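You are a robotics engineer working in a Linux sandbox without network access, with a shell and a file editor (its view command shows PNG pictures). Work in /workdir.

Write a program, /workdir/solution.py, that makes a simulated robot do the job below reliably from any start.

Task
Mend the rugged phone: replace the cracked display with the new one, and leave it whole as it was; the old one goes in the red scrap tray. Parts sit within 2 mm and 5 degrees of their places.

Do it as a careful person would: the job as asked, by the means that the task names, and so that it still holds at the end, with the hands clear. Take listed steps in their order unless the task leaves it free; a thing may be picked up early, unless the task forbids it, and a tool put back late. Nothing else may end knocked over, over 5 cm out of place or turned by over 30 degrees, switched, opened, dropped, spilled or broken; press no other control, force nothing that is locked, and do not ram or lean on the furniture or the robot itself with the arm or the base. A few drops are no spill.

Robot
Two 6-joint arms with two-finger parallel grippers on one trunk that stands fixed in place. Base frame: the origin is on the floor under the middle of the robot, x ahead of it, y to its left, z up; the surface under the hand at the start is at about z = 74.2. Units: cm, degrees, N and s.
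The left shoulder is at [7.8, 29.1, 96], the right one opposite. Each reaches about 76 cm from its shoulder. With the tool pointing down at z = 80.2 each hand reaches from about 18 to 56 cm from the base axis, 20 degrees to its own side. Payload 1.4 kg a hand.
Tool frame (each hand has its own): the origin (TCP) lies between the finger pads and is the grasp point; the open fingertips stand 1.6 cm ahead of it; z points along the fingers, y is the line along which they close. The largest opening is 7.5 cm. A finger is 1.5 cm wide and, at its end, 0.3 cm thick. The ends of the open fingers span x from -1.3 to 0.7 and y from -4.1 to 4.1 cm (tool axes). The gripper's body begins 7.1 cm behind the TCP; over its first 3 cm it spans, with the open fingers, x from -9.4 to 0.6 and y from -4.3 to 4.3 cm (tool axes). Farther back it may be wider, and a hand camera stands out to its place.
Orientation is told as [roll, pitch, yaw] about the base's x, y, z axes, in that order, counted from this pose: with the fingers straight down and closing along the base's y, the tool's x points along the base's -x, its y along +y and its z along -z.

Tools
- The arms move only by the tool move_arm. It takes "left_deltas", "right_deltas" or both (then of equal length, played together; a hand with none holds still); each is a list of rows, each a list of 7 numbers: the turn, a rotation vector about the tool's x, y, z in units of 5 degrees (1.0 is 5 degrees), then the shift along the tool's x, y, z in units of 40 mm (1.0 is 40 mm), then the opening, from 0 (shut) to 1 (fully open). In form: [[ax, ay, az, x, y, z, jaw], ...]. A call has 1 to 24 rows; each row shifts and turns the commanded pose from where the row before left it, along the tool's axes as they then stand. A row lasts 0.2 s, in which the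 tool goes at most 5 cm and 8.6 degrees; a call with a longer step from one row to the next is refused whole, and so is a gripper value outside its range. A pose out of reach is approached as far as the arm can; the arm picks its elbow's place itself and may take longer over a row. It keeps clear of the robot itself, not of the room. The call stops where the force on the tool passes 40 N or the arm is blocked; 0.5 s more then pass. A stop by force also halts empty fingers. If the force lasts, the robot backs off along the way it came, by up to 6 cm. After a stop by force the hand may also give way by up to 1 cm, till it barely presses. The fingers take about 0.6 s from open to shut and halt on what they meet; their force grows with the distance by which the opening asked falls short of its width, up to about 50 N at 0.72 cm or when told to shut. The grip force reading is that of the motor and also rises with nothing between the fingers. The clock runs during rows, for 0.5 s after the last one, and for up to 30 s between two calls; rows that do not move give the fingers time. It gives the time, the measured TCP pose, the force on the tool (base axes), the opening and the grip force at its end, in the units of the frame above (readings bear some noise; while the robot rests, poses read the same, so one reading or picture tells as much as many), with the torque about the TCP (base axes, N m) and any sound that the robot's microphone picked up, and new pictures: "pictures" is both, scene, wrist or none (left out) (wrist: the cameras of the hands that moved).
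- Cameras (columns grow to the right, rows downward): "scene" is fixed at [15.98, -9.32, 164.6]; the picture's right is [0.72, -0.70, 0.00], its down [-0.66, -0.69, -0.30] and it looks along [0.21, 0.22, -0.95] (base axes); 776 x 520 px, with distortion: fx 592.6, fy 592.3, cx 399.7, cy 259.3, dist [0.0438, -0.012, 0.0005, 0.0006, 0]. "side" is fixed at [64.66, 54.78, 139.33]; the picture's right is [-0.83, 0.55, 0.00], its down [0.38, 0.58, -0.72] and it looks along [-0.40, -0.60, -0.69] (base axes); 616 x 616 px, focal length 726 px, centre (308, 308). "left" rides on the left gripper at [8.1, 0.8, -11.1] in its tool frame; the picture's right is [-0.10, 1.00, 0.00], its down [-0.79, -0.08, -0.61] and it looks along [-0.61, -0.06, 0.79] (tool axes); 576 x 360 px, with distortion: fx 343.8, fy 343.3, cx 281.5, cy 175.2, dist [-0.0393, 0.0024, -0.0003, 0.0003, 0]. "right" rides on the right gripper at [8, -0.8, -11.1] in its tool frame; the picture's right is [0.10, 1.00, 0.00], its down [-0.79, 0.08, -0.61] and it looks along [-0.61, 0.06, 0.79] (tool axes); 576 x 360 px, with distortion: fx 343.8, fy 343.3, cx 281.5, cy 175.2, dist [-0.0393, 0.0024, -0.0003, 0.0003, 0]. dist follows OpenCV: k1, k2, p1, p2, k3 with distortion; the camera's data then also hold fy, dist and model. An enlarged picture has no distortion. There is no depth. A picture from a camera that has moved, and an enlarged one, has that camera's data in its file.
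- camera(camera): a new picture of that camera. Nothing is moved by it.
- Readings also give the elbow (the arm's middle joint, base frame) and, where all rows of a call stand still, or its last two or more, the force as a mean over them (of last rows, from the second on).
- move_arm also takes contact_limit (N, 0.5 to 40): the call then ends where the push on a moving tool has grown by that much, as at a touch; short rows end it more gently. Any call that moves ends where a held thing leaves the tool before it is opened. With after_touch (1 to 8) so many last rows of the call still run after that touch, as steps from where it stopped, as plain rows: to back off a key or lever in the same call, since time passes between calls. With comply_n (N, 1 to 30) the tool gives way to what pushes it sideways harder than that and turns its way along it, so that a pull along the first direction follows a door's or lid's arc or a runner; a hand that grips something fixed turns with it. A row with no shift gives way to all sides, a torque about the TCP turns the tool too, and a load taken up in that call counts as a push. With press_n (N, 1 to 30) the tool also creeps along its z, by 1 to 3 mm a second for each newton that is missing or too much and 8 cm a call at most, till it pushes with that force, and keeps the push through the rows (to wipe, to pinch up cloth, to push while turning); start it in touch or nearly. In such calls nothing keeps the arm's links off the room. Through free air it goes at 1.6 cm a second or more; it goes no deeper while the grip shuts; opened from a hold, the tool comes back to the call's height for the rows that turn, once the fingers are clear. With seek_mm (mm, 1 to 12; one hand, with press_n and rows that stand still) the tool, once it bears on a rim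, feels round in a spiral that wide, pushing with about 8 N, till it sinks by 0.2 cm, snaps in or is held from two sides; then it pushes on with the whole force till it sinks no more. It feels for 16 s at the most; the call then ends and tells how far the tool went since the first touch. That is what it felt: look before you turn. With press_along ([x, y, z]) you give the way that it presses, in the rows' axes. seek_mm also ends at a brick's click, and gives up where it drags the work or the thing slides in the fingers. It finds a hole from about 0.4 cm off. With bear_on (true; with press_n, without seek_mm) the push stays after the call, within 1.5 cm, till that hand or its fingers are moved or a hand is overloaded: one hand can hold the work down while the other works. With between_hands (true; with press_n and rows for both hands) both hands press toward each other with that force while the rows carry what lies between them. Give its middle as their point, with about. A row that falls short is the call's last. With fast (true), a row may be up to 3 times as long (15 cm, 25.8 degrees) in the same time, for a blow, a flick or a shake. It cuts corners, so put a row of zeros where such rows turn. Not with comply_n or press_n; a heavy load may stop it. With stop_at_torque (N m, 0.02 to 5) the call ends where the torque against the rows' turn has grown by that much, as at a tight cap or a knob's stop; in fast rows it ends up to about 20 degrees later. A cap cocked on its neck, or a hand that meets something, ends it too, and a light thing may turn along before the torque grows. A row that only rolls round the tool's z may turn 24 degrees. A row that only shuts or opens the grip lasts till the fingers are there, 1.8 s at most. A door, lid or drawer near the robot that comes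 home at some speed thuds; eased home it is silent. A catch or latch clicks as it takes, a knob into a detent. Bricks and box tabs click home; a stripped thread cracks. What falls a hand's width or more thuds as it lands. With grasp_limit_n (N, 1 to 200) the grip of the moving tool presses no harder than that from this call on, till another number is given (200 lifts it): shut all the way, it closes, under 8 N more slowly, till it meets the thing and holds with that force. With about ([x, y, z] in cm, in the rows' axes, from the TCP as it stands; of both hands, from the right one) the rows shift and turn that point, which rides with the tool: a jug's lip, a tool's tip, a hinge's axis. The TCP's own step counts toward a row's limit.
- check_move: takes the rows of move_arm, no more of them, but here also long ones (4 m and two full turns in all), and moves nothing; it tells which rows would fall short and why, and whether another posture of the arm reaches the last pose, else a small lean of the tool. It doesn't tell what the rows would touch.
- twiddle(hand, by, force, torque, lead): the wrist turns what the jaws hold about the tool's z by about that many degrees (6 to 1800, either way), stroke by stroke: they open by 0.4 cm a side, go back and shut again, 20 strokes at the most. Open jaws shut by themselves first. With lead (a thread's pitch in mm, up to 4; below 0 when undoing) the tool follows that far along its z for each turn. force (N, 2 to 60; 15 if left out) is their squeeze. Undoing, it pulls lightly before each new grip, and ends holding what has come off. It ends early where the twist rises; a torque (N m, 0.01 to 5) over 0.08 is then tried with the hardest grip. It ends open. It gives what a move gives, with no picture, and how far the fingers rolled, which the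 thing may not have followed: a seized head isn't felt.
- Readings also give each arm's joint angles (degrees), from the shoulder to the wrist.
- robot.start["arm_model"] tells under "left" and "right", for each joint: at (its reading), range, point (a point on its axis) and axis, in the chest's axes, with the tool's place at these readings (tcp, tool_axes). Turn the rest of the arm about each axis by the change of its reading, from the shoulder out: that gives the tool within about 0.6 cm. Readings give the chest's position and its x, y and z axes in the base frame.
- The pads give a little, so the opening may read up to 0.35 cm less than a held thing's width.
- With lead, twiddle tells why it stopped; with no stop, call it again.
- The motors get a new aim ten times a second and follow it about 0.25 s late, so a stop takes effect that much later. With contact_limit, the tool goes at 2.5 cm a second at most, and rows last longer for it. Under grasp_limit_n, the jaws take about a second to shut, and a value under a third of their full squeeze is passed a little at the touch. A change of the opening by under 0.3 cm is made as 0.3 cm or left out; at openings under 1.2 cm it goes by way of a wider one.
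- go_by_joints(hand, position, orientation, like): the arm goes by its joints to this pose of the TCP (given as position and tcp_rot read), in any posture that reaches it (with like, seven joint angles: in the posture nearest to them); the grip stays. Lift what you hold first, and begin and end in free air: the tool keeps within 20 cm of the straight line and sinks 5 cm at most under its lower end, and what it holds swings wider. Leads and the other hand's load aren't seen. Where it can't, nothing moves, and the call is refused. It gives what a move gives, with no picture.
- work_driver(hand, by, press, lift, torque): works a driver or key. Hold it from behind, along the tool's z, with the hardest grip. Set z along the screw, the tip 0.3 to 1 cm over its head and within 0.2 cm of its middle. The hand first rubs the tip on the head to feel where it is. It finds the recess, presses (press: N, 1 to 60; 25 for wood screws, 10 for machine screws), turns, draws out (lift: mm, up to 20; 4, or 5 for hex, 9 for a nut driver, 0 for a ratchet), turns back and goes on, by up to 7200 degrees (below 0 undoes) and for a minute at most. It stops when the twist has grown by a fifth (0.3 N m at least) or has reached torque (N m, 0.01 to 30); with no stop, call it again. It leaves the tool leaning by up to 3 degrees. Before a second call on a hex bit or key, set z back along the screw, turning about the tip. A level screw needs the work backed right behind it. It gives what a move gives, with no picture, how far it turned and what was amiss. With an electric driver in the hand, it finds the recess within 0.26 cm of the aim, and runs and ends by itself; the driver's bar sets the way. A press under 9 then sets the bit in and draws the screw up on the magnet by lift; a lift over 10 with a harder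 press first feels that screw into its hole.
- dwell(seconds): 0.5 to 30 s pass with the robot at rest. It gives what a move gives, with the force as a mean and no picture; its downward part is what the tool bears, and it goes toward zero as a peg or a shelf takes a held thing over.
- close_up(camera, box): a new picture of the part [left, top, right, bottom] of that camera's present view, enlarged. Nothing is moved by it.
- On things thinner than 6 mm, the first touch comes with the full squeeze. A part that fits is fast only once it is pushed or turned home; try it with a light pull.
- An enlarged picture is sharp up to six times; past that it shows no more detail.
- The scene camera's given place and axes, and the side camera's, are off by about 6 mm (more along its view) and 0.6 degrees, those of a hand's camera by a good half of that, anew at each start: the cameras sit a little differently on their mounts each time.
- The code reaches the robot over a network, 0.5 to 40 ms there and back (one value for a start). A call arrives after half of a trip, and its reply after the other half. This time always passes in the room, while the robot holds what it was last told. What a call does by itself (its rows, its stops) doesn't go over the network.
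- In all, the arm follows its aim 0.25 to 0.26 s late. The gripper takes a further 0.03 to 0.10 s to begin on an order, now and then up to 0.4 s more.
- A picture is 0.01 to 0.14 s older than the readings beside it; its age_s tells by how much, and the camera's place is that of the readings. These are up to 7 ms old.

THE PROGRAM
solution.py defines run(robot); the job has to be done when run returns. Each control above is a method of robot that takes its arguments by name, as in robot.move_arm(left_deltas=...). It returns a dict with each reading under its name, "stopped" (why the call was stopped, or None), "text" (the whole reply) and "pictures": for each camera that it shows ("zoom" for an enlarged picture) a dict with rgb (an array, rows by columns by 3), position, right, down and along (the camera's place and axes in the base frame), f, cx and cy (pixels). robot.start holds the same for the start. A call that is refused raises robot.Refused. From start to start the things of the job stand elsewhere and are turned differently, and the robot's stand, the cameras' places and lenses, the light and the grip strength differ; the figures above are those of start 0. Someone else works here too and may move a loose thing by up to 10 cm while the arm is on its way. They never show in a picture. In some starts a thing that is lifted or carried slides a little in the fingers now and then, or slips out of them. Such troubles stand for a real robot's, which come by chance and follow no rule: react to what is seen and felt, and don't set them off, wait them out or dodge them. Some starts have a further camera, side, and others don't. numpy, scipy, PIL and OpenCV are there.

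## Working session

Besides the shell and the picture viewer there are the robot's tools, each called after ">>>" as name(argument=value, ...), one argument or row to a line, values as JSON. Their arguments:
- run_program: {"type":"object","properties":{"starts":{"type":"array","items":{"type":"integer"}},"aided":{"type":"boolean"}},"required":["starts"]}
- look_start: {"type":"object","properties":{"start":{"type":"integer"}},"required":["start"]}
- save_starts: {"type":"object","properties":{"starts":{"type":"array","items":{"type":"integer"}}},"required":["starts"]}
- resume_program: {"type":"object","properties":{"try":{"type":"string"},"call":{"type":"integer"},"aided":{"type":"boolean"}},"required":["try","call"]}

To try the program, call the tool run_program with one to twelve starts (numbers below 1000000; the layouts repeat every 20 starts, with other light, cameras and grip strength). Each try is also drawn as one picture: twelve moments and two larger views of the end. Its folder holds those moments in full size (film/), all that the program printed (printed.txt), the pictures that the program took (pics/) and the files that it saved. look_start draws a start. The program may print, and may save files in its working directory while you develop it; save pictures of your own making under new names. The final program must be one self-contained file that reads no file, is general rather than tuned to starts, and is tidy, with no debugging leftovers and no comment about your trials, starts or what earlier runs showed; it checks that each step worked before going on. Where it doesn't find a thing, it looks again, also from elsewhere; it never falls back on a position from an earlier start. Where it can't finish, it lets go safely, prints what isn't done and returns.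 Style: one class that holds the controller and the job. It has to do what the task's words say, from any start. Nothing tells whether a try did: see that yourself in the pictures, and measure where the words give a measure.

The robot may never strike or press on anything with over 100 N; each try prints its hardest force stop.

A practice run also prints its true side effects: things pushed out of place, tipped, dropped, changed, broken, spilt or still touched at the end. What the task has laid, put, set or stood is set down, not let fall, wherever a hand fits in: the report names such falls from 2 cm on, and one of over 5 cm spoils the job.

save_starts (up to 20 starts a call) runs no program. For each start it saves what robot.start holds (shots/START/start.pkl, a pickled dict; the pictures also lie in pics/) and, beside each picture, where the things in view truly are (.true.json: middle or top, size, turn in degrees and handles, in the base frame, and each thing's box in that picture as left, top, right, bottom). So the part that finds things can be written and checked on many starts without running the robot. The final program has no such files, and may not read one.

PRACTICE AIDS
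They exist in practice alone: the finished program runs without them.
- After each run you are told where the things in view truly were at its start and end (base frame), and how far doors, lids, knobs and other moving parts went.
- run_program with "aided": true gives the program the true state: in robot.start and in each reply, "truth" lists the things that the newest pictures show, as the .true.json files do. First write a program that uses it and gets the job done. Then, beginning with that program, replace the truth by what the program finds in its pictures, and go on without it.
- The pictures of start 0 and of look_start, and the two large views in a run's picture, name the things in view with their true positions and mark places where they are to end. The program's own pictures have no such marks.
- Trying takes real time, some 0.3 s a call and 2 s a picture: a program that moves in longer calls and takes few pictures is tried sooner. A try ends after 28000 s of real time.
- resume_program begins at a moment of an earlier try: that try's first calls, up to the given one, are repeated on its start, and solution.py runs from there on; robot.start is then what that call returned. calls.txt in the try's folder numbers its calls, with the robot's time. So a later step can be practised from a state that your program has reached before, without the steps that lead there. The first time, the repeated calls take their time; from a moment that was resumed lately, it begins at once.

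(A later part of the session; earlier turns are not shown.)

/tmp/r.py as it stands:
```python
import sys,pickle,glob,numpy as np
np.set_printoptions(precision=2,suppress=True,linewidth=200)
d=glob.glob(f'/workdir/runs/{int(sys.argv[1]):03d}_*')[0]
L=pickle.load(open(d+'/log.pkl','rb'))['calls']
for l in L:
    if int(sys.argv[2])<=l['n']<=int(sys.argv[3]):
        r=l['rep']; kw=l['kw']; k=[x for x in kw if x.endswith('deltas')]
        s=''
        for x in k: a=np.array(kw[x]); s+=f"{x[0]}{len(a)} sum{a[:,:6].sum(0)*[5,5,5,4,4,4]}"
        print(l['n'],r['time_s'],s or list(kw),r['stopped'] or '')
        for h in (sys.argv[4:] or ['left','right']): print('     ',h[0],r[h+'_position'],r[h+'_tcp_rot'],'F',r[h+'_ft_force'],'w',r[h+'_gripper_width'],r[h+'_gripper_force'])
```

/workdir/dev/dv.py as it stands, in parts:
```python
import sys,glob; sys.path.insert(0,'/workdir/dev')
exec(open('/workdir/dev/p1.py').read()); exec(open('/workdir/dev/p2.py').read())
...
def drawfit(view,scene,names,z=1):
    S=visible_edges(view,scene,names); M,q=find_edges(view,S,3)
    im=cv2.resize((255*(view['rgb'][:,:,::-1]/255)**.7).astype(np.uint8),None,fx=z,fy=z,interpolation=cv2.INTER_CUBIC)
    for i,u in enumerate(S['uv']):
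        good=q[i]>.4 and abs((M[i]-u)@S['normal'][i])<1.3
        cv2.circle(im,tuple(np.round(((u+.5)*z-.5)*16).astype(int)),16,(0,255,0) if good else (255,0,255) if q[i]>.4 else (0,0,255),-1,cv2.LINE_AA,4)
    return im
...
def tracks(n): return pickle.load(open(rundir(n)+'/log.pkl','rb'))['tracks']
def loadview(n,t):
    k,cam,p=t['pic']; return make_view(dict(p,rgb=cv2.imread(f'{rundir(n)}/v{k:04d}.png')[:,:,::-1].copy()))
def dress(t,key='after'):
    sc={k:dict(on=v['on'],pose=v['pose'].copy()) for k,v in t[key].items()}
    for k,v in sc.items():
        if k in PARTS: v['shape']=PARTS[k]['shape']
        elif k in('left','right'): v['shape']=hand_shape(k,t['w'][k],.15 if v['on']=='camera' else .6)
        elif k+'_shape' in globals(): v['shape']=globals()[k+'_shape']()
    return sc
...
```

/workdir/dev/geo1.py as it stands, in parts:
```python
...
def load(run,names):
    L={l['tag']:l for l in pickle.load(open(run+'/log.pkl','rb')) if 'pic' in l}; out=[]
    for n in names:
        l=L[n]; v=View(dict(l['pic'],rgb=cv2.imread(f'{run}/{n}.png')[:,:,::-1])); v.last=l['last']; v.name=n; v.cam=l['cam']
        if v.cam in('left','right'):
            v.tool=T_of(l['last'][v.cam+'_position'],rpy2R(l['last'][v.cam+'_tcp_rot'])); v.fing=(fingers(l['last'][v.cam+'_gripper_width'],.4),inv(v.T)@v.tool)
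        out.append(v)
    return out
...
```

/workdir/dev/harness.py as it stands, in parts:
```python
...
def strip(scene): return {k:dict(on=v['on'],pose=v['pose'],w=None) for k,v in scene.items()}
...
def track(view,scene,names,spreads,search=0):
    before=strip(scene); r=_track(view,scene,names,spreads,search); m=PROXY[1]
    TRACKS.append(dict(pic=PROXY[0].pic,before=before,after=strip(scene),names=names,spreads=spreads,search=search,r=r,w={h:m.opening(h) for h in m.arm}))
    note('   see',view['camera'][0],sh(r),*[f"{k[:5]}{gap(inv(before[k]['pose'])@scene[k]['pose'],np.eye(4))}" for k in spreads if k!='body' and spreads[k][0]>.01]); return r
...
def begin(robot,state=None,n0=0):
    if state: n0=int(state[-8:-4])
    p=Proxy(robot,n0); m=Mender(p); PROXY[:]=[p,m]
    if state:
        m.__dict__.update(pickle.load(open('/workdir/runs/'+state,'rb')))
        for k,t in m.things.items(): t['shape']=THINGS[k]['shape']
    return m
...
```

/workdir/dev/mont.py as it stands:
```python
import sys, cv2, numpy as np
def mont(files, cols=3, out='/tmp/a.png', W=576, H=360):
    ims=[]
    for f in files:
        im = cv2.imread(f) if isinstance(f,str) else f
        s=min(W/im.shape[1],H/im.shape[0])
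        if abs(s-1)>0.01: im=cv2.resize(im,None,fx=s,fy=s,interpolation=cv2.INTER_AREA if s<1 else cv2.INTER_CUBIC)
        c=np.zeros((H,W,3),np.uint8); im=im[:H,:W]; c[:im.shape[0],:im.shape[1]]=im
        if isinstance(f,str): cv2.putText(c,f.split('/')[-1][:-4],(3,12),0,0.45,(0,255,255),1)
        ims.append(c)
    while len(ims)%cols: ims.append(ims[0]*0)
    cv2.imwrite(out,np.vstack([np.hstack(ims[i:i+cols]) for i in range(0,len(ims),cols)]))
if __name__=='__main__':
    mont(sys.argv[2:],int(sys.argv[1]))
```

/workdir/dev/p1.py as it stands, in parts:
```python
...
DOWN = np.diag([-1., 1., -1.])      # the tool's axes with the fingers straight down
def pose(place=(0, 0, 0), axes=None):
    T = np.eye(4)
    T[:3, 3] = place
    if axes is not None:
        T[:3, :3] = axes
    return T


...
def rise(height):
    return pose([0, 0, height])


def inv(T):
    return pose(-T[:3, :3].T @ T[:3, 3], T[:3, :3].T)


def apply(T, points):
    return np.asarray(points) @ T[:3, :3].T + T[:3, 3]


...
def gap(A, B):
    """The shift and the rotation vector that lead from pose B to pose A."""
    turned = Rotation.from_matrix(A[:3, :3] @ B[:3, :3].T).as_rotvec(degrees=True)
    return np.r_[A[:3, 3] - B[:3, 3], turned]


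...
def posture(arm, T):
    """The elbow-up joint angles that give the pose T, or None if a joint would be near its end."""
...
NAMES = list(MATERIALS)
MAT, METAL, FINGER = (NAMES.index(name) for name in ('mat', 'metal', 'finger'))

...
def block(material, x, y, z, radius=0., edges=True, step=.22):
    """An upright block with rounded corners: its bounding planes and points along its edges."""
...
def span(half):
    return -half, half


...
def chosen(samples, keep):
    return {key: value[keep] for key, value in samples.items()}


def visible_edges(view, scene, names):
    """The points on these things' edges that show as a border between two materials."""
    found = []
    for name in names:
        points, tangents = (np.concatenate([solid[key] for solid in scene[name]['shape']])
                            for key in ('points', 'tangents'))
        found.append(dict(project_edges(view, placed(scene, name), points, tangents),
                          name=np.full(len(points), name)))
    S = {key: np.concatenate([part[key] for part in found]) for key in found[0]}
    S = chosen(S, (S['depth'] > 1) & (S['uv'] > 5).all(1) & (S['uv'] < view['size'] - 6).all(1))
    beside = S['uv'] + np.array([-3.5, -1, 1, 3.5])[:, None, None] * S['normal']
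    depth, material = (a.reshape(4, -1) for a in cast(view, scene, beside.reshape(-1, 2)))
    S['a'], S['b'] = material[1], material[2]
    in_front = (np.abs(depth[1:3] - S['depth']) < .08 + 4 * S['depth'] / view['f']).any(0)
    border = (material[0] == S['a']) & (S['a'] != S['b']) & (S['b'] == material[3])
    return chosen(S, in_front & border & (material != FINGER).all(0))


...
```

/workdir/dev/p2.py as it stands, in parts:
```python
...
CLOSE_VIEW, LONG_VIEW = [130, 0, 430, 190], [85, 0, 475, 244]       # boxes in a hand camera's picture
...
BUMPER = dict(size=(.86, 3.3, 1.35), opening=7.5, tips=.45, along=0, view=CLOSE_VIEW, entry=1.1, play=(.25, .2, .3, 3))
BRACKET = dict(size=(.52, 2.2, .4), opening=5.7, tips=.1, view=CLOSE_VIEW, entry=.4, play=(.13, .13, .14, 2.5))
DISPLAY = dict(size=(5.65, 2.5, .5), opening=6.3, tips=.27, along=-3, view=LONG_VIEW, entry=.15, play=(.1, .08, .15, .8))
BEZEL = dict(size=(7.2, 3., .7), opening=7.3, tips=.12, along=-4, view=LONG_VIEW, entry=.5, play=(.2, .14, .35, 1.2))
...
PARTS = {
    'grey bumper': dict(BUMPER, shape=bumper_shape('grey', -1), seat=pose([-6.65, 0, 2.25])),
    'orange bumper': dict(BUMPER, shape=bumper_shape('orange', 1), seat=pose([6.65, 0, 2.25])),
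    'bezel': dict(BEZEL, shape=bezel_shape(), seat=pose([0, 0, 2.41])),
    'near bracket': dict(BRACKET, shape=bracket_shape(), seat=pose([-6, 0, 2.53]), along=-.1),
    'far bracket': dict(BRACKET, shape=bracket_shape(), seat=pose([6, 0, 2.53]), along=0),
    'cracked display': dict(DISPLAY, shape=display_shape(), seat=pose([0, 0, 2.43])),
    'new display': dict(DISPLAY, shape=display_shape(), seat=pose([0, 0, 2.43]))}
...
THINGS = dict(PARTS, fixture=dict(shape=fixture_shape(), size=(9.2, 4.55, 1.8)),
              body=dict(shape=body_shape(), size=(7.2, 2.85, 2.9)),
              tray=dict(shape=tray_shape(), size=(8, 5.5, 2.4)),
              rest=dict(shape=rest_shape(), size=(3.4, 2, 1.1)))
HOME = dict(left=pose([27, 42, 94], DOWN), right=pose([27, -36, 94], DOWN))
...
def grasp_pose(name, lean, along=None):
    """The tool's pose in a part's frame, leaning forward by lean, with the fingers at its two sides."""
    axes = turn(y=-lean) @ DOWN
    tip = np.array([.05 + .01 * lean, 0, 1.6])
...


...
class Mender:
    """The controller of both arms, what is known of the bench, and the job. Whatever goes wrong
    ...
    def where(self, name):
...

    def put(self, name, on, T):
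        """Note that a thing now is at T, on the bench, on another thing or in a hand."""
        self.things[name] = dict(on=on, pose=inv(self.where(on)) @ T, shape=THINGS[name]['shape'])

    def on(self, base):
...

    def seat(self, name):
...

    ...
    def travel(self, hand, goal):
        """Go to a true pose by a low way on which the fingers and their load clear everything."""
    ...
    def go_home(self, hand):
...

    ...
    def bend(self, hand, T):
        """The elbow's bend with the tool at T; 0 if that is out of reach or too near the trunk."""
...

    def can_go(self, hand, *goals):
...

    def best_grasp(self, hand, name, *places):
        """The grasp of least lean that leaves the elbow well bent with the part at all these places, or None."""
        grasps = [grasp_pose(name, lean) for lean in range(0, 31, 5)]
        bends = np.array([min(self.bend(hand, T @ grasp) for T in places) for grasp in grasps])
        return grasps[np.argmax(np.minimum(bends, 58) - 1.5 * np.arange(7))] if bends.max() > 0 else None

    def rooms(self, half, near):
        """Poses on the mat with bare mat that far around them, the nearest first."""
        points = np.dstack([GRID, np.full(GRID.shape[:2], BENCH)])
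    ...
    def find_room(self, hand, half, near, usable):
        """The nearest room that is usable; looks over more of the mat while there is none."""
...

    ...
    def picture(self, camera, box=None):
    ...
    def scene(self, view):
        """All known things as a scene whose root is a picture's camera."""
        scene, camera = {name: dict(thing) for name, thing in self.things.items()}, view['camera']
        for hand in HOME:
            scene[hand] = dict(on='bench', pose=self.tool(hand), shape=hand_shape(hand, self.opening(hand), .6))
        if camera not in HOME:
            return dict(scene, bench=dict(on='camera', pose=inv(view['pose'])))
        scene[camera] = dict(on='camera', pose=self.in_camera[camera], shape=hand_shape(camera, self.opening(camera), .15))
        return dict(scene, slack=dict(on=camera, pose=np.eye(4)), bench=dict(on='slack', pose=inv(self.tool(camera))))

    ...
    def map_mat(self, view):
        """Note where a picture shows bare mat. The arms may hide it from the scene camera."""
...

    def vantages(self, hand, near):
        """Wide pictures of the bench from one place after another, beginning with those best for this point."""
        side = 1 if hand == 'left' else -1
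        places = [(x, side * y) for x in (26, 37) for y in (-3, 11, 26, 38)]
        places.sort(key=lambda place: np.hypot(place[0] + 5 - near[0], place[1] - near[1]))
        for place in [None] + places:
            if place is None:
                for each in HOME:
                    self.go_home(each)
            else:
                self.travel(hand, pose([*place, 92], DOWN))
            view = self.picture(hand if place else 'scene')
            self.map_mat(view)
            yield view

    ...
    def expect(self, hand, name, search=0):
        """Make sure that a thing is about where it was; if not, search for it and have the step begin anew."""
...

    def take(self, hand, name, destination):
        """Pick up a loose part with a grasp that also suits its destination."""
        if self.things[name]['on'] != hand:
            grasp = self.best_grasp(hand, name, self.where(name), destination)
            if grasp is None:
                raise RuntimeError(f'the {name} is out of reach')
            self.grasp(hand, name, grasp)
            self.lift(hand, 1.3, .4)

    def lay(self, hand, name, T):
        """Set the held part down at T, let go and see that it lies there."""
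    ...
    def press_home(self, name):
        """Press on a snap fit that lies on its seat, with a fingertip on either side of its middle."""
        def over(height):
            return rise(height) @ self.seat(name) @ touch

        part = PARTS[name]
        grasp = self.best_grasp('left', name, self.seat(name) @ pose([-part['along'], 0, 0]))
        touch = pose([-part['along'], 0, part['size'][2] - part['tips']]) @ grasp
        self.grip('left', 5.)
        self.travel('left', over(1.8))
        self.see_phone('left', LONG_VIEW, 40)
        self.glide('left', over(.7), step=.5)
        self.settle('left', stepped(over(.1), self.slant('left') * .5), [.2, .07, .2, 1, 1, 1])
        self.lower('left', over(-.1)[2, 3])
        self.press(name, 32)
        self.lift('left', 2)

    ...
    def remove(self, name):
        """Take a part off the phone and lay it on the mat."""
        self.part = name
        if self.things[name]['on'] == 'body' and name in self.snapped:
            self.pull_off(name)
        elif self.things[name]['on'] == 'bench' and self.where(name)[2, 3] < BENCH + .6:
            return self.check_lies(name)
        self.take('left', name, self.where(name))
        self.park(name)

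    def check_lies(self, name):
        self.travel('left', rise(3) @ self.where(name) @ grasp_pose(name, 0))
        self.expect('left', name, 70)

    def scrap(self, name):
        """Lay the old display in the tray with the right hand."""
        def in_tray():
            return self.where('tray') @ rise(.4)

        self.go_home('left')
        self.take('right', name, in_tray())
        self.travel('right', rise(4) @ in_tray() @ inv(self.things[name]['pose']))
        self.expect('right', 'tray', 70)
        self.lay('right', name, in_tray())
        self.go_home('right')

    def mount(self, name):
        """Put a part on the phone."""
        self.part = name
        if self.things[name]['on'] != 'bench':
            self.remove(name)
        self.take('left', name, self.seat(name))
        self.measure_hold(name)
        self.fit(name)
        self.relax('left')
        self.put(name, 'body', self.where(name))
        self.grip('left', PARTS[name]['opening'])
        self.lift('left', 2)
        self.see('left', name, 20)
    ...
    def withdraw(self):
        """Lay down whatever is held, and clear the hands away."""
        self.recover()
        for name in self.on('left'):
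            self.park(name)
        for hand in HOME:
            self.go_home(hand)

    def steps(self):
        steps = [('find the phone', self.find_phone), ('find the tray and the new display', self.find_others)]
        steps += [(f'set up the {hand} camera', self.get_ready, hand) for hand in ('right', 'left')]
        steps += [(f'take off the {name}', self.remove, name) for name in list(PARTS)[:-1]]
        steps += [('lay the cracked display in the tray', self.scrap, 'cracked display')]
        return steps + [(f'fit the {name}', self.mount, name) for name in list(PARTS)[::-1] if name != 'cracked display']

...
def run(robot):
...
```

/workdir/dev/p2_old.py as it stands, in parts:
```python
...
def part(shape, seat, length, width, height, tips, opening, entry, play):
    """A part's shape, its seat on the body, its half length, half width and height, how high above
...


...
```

View /tmp/a.png

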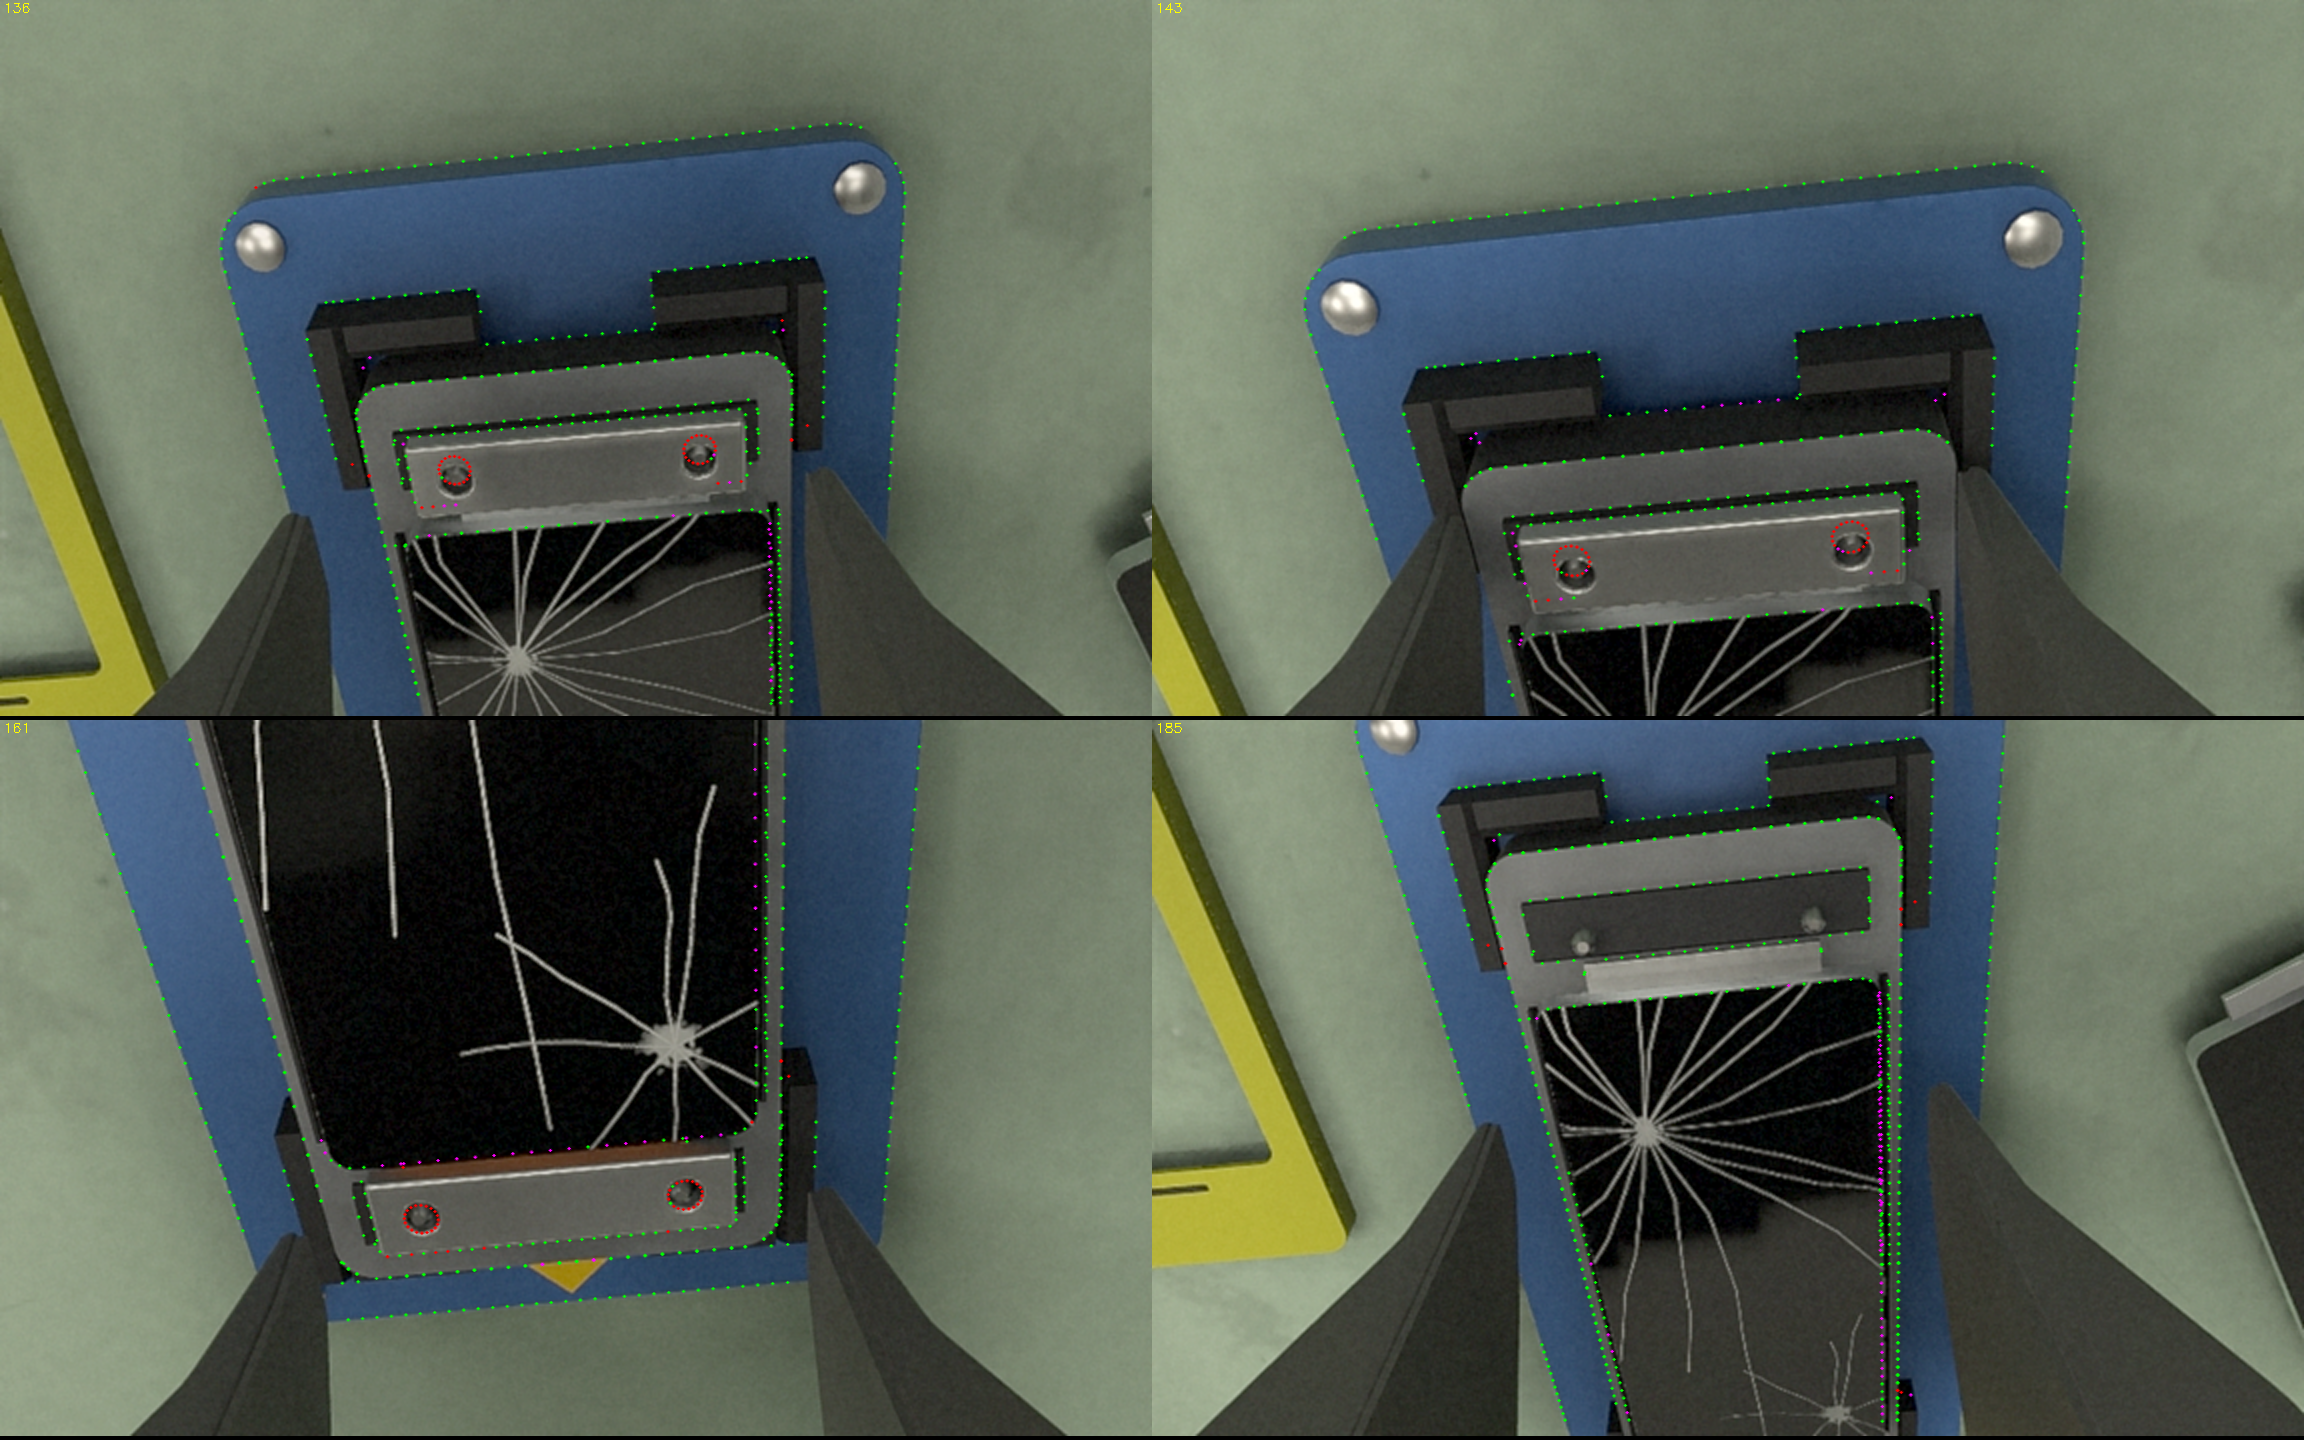

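```bash
cd /workdir; cat > /tmp/ed.py <<'E'
class Ed:
    def __init__(s,p): s.p='/workdir/dev/'+p; s.s=open(s.p).read()
    def __call__(s,a,b):
        assert s.s.count(a)==1,(a,s.s.count(a)); s.s=s.s.replace(a,b); open(s.p,'w').write(s.s)
    def fn(s,name,new,indent='    '):
        import re
        m=re.search(rf'^{indent}def {name}\(.*?(?=^{indent}def |^{indent}# ---|^def |^# ---|^class |^[A-Z]|\Z)',s.s,re.S|re.M); assert m,name
        tail=m.group(0)[len(m.group(0).rstrip('\n')):]
        s.s=s.s[:m.start()]+(new.strip('\n')+tail if new else '')+s.s[m.end():]; open(s.p,'w').write(s.s)
E
cp /tmp/ed.py /tmp/r.py dev/; python3 - <<'E'
import sys; sys.path.insert(0,'/workdir/dev')
from ed import Ed
e=Ed('p1.py')
e.fn('display_shape','''
def display_shape(seated=False):
    """In the phone, its polished sides mirror the dark rails."""
    shape = [block('metal', span(5.19), span(2.5), (0, .45), .3, edges=False),
             block('glass', span(5.19), span(2.505), (.45, .47), .3),
             block('orange', (5, 5.65), span(1.72), (0, .08)),
             block('metal', (-5.65, -5), span(1.72), (0, .08))]
    return shape + [block('glass', span(4.95), span(2.505), (0, .45), edges=False)] * seated
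''','')
e.fn('bracket_shape','''
def bracket_shape(seated=False):
    """On the mat, the mat shows in its holes and in its polished sides."""
    return [block('metal', span(.52), span(2.2), (0 if seated else .37, .39), step=.15)] + [
        block('cell' if seated else 'mat', span(.205), (b * 1.395, b * 1.805), (.39, .4), .205, step=.12) for b in (1, -1)]
''','')
e=Ed('p2.py')
e("""BRACKET = dict(size=(.52, 2.2, .4), opening=5.7, tips=.1, view=CLOSE_VIEW, entry=.4, play=(.13, .13, .14, 2.5))""",
"""BRACKET = dict(size=(.52, 2.2, .4), opening=5.7, tips=.1, view=CLOSE_VIEW, entry=.4, play=(.13, .13, .14, 2.5),
               shape=bracket_shape(), seated=bracket_shape(True))""")
e("""view=LONG_VIEW, entry=.15, play=(.1, .08, .15, .8))""","""view=LONG_VIEW, entry=.15, play=(.1, .08, .15, .8),
               shape=display_shape(), seated=display_shape(True))""")
e.s=e.s.replace("BRACKET, shape=bracket_shape(), ","BRACKET, ").replace("DISPLAY, shape=display_shape(), ","DISPLAY, ")
e("""        self.things[name] = dict(on=on, pose=inv(self.where(on)) @ T, shape=THINGS[name]['shape'])""",
"""        shape = THINGS[name].get('seated' if on == 'body' else 'shape', THINGS[name]['shape'])
        self.things[name] = dict(on=on, pose=inv(self.where(on)) @ T, shape=shape)""")
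e=Ed('dv.py')
e("""v['shape']=PARTS[k]['shape']""","""v['shape']=PARTS[k].get('seated' if v['on']=='body' else 'shape',PARTS[k]['shape'])""")
e.s+='''
def redo(n,calls,z=2,cols=2,k=0):
    T=tracks(n); ims=[]
    for c in calls:
        t=[t for t in T if t['pic'][0]==c][k]; v=loadview(n,t); sc=dress(t,'before'); r=track(v,sc,t['names'],t['spreads'],t['search'])
        print(c,{a[:6]:(int(b[0]),round(float(b[1]),2)) for a,b in r.items() if b[0]},*[(a,gap(inv(PARTS[a]['seat'])@sc[a]['pose'],np.eye(4))) for a in t['spreads'] if a in PARTS and sc[a]['on']=='body'])
        im=drawfit(v,sc,t['names'],z); cv2.putText(im,str(c),(3,12),0,.45,(0,255,255),1); ims.append(im)
    mont(ims,cols,W=576*z,H=360*z)
'''
open(e.p,'w').write(e.s)
e=Ed('harness.py')
e("t['shape']=THINGS[k]['shape']","t['shape']=THINGS[k].get('seated' if t['on']=='body' else 'shape',THINGS[k]['shape'])")
E
rm -f /tmp/a.png; cd dev; python3 -c "
from dv import *
redo(34,[136,159,183,192]); import shutil; shutil.move('/tmp/a.png','/tmp/b.png'); redo(34,[138,143,161,166,185])"
```

```text
136 {'fixtur': (150, 0.95), 'body': (205, 0.93), 'near b': (53, 0.92), 'cracke': (39, 0.77)} ('near bracket', array([-0.01,  0.  , -0.  ,  0.02, -0.02, -0.08]))
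159 {'fixtur': (132, 0.97), 'body': (181, 0.87), 'far br': (82, 0.94), 'cracke': (25, 0.4)} ('far bracket', array([-0.04,  0.04, -0.01,  0.03, -0.1 ,  0.01]))
183 {'fixtur': (164, 0.95), 'body': (472, 0.86), 'cracke': (78, 0.54)} ('cracked display', array([ 0.04, -0.  ,  0.01,  0.05, -0.16, -0.01]))
192 {'fixtur': (117, 0.96), 'body': (486, 0.88), 'cracke': (95, 0.71)} ('cracked display', array([ 0.03, -0.03,  0.04, -0.07, -0.37, -0.09]))
138 {'fixtur': (137, 0.99), 'body': (179, 0.94), 'near b': (82, 0.66), 'cracke': (34, 0.85)} ('near bracket', array([-0.08, -0.  , -0.01,  0.  , -0.03, -0.01]))
143 {'fixtur': (127, 0.98), 'body': (124, 0.92), 'near b': (82, 0.62), 'cracke': (31, 0.84)} ('near bracket', array([-0.08, -0.02, -0.02,  0.02, -0.03,  0.01]))
161 {'fixtur': (108, 0.99), 'body': (205, 0.97), 'far br': (111, 0.93), 'cracke': (49, 0.29)} ('far bracket', array([-0.02,  0.05, -0.01, -0.03, -0.18,  0.1 ]))
166 {'fixtur': (88, 0.99), 'body': (183, 0.95), 'far br': (111, 0.9), 'cracke': (48, 0.62)} ('far bracket', array([-0.02,  0.04, -0.02, -0.04, -0.16,  0.21]))
185 {'fixtur': (133, 0.95), 'body': (350, 0.92), 'cracke': (42, 0.67)} ('cracked display', array([ 0.05, -0.01, -0.  ,  0.09, -0.27,  0.1 ]))
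```

View /tmp/b.png

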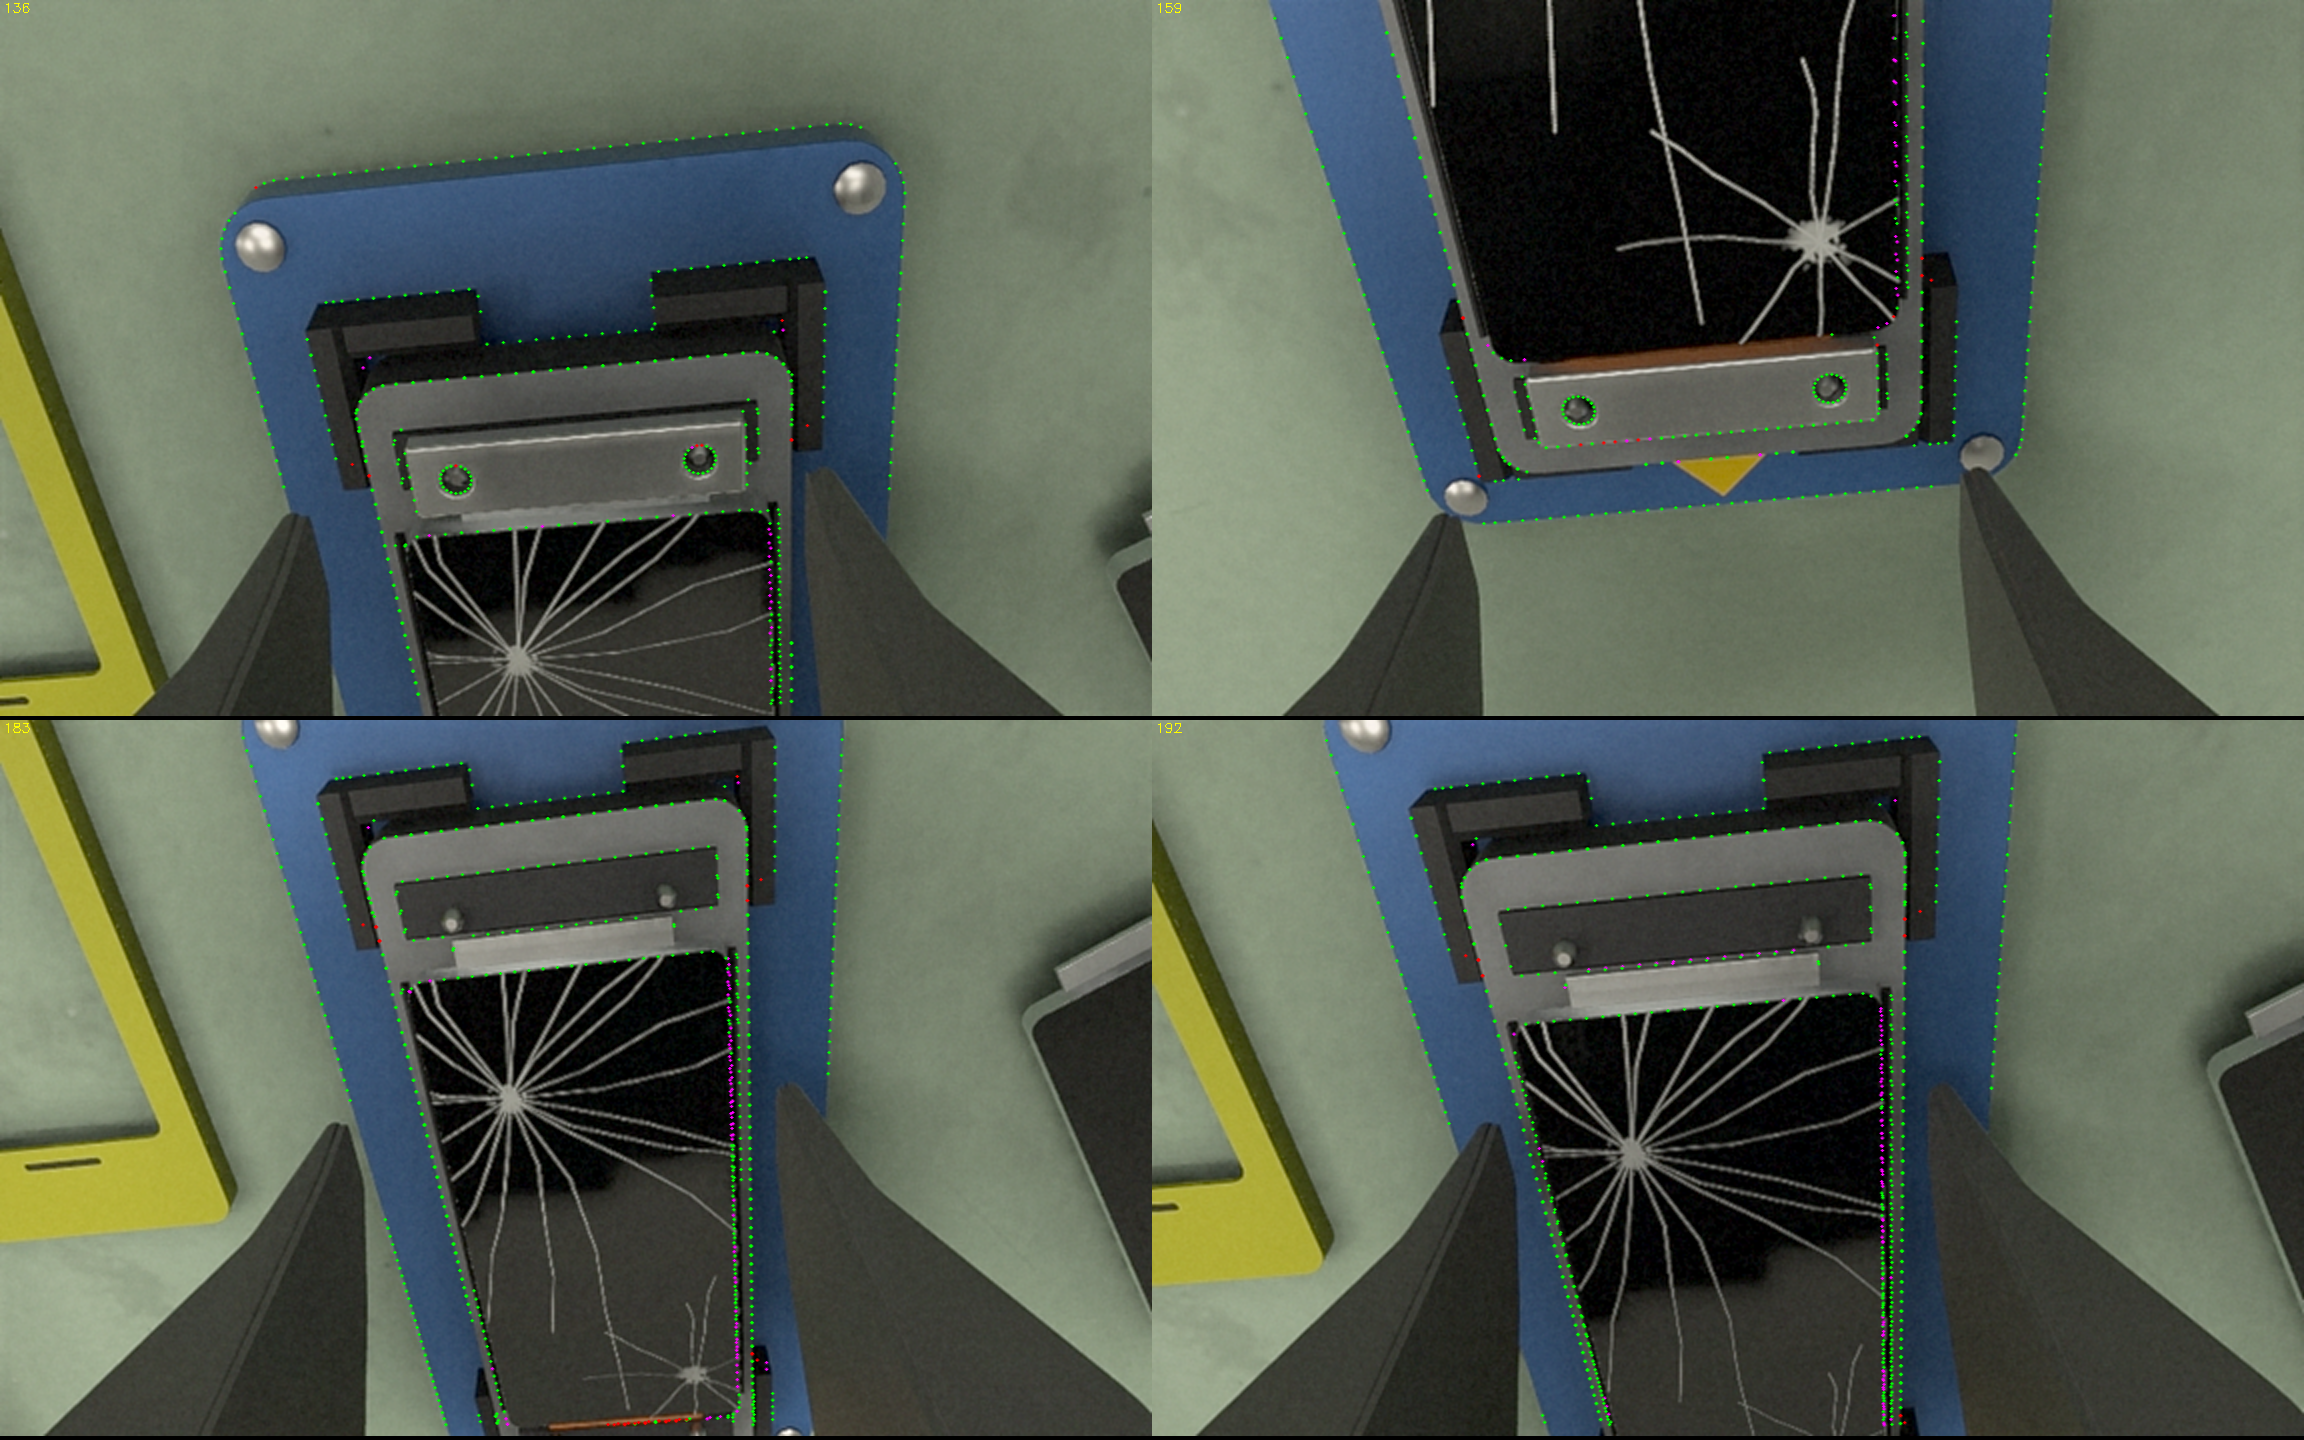

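```bash
cd /workdir; python3 - <<'E'
import sys; sys.path.insert(0,'/workdir/dev')
from ed import Ed
e=Ed('p1.py')
e("MAT, METAL, FINGER = (NAMES.index(name) for name in ('mat', 'metal', 'finger'))","MAT, METAL, BLACK, GLASS, FINGER = map(NAMES.index, ('mat', 'metal', 'black', 'glass', 'finger'))")
e("""    return chosen(S, in_front & border & (material != FINGER).all(0))""","""    dark = np.isin(material, (BLACK, GLASS)).all(0)
    return chosen(S, in_front & border & ~dark & (material != FINGER).all(0))""")
e=Ed('p2.py')
e.fn('best_grasp','''
    def best_grasp(self, hand, name, *places):
        """The grasp of least lean that leaves the elbow well bent with the part at all these places, and its merit."""
        grasps = [grasp_pose(name, lean) for lean in range(0, 31, 5)]
        bends = np.array([min(self.bend(hand, T @ grasp) for T in places) for grasp in grasps])
        merits = np.maximum(np.minimum(bends, 58) - 1.5 * np.arange(7), 0)
        return grasps[merits.argmax()], merits.max()
''')
e("""            grasp = self.best_grasp(hand, name, self.where(name), destination)
            if grasp is None:
""","""            grasp, merit = self.best_grasp(hand, name, self.where(name), destination)
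            if not merit:
""")
e.fn('park','''
    def park(self, hand, name, near, suits):
        """Lay the held part on the nearest free mat that suits."""
        def usable(T):
            return suits(T) and self.bend(hand, T @ held) > 42 and self.can_go(hand, rise(5) @ T @ held, T @ held)

        held = inv(self.things[name]['pose'])
        half = (max(PARTS[name]['size'][0], 1.3) + 1, PARTS[name]['opening'] / 2 + 1.6)
        for _ in range(4):
            T = self.find_room(hand, half, near, usable)
            self.travel(hand, rise(3) @ T @ held)
            self.map_mat(self.picture(hand))
            if any(np.allclose(T, room) for room in self.rooms(np.subtract(half, .6), near)):
                return self.lay(hand, name, T)
        raise RuntimeError(f'there is no room for the {name}')
''')
e("""        grasp = self.best_grasp('left', name, self.seat(name) @ pose([-part['along'], 0, 0]))""","""        grasp, _ = self.best_grasp('left', name, self.seat(name) @ pose([-part['along'], 0, 0]))""")
e("""        self.take('left', name, self.where(name))
        self.park(name)
""","""        self.take('left', name, self.where(name))
        fitting, _ = self.best_grasp('left', name, self.seat(name))
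        near = apply(self.where('fixture'), [PARTS[name]['seat'][0, 3] / 2, 11, 0])[:2]
        self.park('left', name, near, lambda T: self.bend('left', T @ fitting) > 45)
""")
e.fn('scrap','''
    def scrap(self, name):
        """Lay the old display in the tray; if no hand reaches both, pass it on by way of the mat."""
        def in_tray():
            return self.where('tray') @ rise(.4)

        def merit(hand, *places):
            return self.best_grasp(hand, name, *places)[1]

        self.part = name
        for _ in range(3):
            hand, other = sorted(HOME, reverse=True, key=lambda hand: (
                name in self.on(hand), merit(hand, self.where(name), in_tray()), merit(hand, self.where(name))))
            self.go_home(other)
            self.take(hand, name, in_tray() if merit(hand, self.where(name), in_tray()) else self.where(name))
            held = inv(self.things[name]['pose'])
            if self.bend(hand, rise(4) @ in_tray() @ held):
                self.travel(hand, rise(4) @ in_tray() @ held)
                self.expect(hand, 'tray', 70)
                self.lay(hand, name, in_tray())
                return self.go_home('right')
            self.park(hand, name, (32, 0), lambda T: merit(other, T, in_tray()))
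        raise RuntimeError('the tray is out of reach')
''')
e("""        for name in self.on('left'):
            self.park(name)
        for hand in HOME:
            self.go_home(hand)
""","""        for hand in HOME:
            for name in self.on(hand):
                self.park(hand, name, self.where(name)[:2, 3], lambda T: True)
            self.go_home(hand)
""")
e("""self.remove, name) for name in list(PARTS)[:-1]]""","""self.remove, name) for name in list(PARTS)[:-2]]""")
e("""        places = [(x, side * y) for x in (26, 37) for y in (-3, 11, 26, 38)]
        places.sort(key=lambda place: np.hypot(place[0] + 5 - near[0], place[1] - near[1]))
        for place in [None] + places:
            if place is None:
                for each in HOME:
                    self.go_home(each)
            else:
                self.travel(hand, pose([*place, 92], DOWN))
            view = self.picture(hand if place else 'scene')
""","""        places = [pose([x, side * y, 90], DOWN) for x in (25, 35) for y in (-5, 9, 23, 37)]
        places.sort(key=lambda T: np.linalg.norm(T[:2, 3] + [5, 0] - near))
        for T in [None] + [T for T in places if self.bend(hand, T)]:
            if T is None:
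                for each in HOME:
                    self.go_home(each)
            else:
                self.travel(hand, T)
            view = self.picture('scene' if T is None else hand)
""")
E
cat > /tmp/t5.py <<'E'
import sys; sys.path.insert(0,'/workdir/dev')
from dv import *
class R: pass
r=R(); r.start=pickle.load(open('/workdir/shots/0/start.pkl','rb')); m=Mender(r)
print(m.arm['left']['range'])
for x in (25,35):
    print([(round(m.bend('left',pose([x,y,90],DOWN)))) for y in (-5,9,23,37)],[posture(m.arm['left'],pose([x,y,90],DOWN)) for y in (-5,9)])
E
python3 /tmp/t5.py; grep -n "state\|^ *1[78][0-9]" runs/034*/calls.txt | head -20; ls runs/034*/state*
```

```text
[[-148.  173.]
 [ -88.  118.]
 [   2.  175.]
 [ -88.   88.]
 [   2.  178.]
 [-118.  118.]]
[77, 110, 126, 126] [array([56.23, 35.02, 76.98, 68.  , 90.  , 56.23]), array([ 41.91,  11.95, 109.87,  58.18,  90.  ,  41.9 ])]
[45, 87, 103, 103] [array([46.34, 53.71, 44.62, 81.66, 90.  , 46.34]), array([32.16, 28.9 , 86.54, 64.57, 90.  , 32.16])]
170:170 220.8 s check_move
171:171 221.7 s move_arm
172:172 225.4 s move_arm
173:173 225.4 s camera
174:174 226.7 s move_arm
175:175 228.8 s move_arm
176:176 229.5 s move_arm
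177:177 230.8 s move_arm
178:178 232.5 s move_arm
179:179 232.5 s close_up
180:180 233.7 s move_arm
181:181 234.6 s move_arm
182:182 237.1 s move_arm
183:183 237.1 s close_up
184:184 238.6 s move_arm
185:185 238.7 s close_up
186:186 239.8 s move_arm
187:187 240.7 s move_arm
188:188 241.6 s move_arm
189:189 242.9 s move_arm
runs/034_start15/state0000.pkl
runs/034_start15/state0004.pkl
runs/034_start15/state0008.pkl
runs/034_start15/state0013.pkl
runs/034_start15/state0018.pkl
runs/034_start15/state0055.pkl
runs/034_start15/state0093.pkl
runs/034_start15/state0132.pkl
runs/034_start15/state0156.pkl
runs/034_start15/state0179.pkl
runs/034_start15/state0262.pkl
```

```bash
cd /workdir; cat > dev/mk.sh <<'E'
#!/bin/bash
# mk.sh [RUN CALL first-step-text]
cd /workdir; cat dev/p1.py dev/p2.py dev/harness.py > solution.py
if [ -n "$1" ]; then d=$(basename runs/$(printf %03d $1)_*); printf "_run=run\ndef run(robot): _run(robot,'$d/state%04d.pkl','$3')\n" $2 >> solution.py; fi
python3 -m py_compile solution.py; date
E
chmod +x dev/mk.sh; dev/mk.sh 34 179 "lay the cracked"; tail -2 solution.py
```

```text
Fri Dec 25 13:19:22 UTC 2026
_run=run
def run(robot): _run(robot,'034_start15/state0179.pkl','lay the cracked')
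```

>>> resume_program(
  try="034_start15",
  call=179,
)

```text
start 15: the program crashed; ended at 232 s after 0 calls; force stops 0; side effects: none; picture: runs/035_start15/film.png
truly, at the start (base frame, cm): rugged phone body middle [38.0, 4.5, 76.3], turned -90.0 degrees; new display middle [38.8, 16.9, 75.5], turned -63.0 degrees; phone bezel middle [38.0, 4.5, 77.0], turned -90.0 degrees; orange bumper middle [44.6, 4.5, 77.1], turned -90.0 degrees; grey bumper middle [31.4, 4.5, 77.1], turned -90.0 degrees; cracked display middle [38.0, 4.5, 76.8], turned -90.0 degrees; scrap top [38.0, -18.0, 74.6], turned -90.0 degrees; red scrap tray middle [38.0, -18.0, 75.4], turned -90.0 degrees; purple cloth middle [36.8, -43.2, 75.5], its own corners [[40.0, -36.5, 74.2], [33.7, -41.9, 74.1], [31.2, -53.6, 74.1], [47.6, -42.1, 74.1]], 25% lying open; screen rest middle [38.8, 16.9, 74.7], turned -66.0 degrees; leaflet middle [69.7, 0.6, 87.5], turned -88.0 degrees
truly, at the end (base frame, cm): rugged phone body middle [38.0, 4.5, 76.3], turned -90.0 degrees; new display middle [38.8, 16.9, 75.5], turned -63.0 degrees; display bracket middle [45.2, 27.0, 74.4], turned -90.0 degrees; display bracket middle [28.1, 15.1, 74.4], turned -91.0 degrees; phone bezel middle [31.4, -6.2, 74.5], turned -90.0 degrees; orange bumper middle [36.1, 25.9, 74.9], turned -91.0 degrees; grey bumper middle [31.8, 24.3, 74.9], turned -91.0 degrees; cracked display middle [38.0, 4.5, 76.8], turned -90.0 degrees; scrap top [38.0, -18.0, 74.6], turned -90.0 degrees; screen rest middle [38.8, 16.9, 74.7], turned -66.0 degrees; purple cloth middle [36.8, -43.2, 75.5], its own corners [[40.0, -36.5, 74.2], [33.7, -41.9, 74.1], [31.2, -53.6, 74.1], [47.6, -42.1, 74.1]],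 25% lying open; red scrap tray middle [38.0, -18.0, 75.4], turned -90.0 degrees; leaflet middle [69.7, 0.6, 87.5], turned -88.0 degrees; stock carton middle [72.1, 51.9, 81.5], turned -87.0 degrees; stock carton middle [72.3, 52.2, 78.5], turned -90.0 degrees; stock carton middle [72.5, 52.5, 75.5], turned -92.0 degrees
calls 179 t 232.5
Traceback (most recent call last):
  File "solution.py", line 1464, in run
    def run(robot): _run(robot,'034_start15/state0179.pkl','lay the cracked')
                    ~~~~^^^^^^^^^^^^^^^^^^^^^^^^^^^^^^^^^^^^^^^^^^^^^^^^^^^^^
  File "solution.py", line 1460, in run
    try: m.mend()
         ~~~~~~^^
  File "solution.py", line 1378, in mend
    while steps and self.persist(*steps[0][1:]):
                    ~~~~~~~~~~~~^^^^^^^^^^^^^^^
  File "solution.py", line 1444, in persist
    snapshot(m); note('=====',step.__name__ if step.__name__!='g' else '',*a,f't={m.reply["time_s"]:.0f}'); n=m.robot.n
    ~~~~~~~~^^^
  File "solution.py", line 1415, in snapshot
    pickle.dump({k:v for k,v in m.__dict__.items() if k not in('robot','reply','arm')},open(f'state{m.robot.n:04d}.pkl','wb'))
    ~~~~~~~~~~~^^^^^^^^^^^^^^^^^^^^^^^^^^^^^^^^^^^^^^^^^^^^^^^^^^^^^^^^^^^^^^^^^^^^^^^^^^^^^^^^^^^^^^^^^^^^^^^^^^^^^^^^^^^^^^^
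AttributeError: Can't get local object 'run.<locals>.<lambda>'
```

```bash
cd /workdir; sed -i "s/if k not in('robot','reply','arm')/if k not in('robot','reply','arm','steps')/" dev/harness.py; dev/mk.sh 34 179 "lay the cracked"
```

```text
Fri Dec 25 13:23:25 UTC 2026
```

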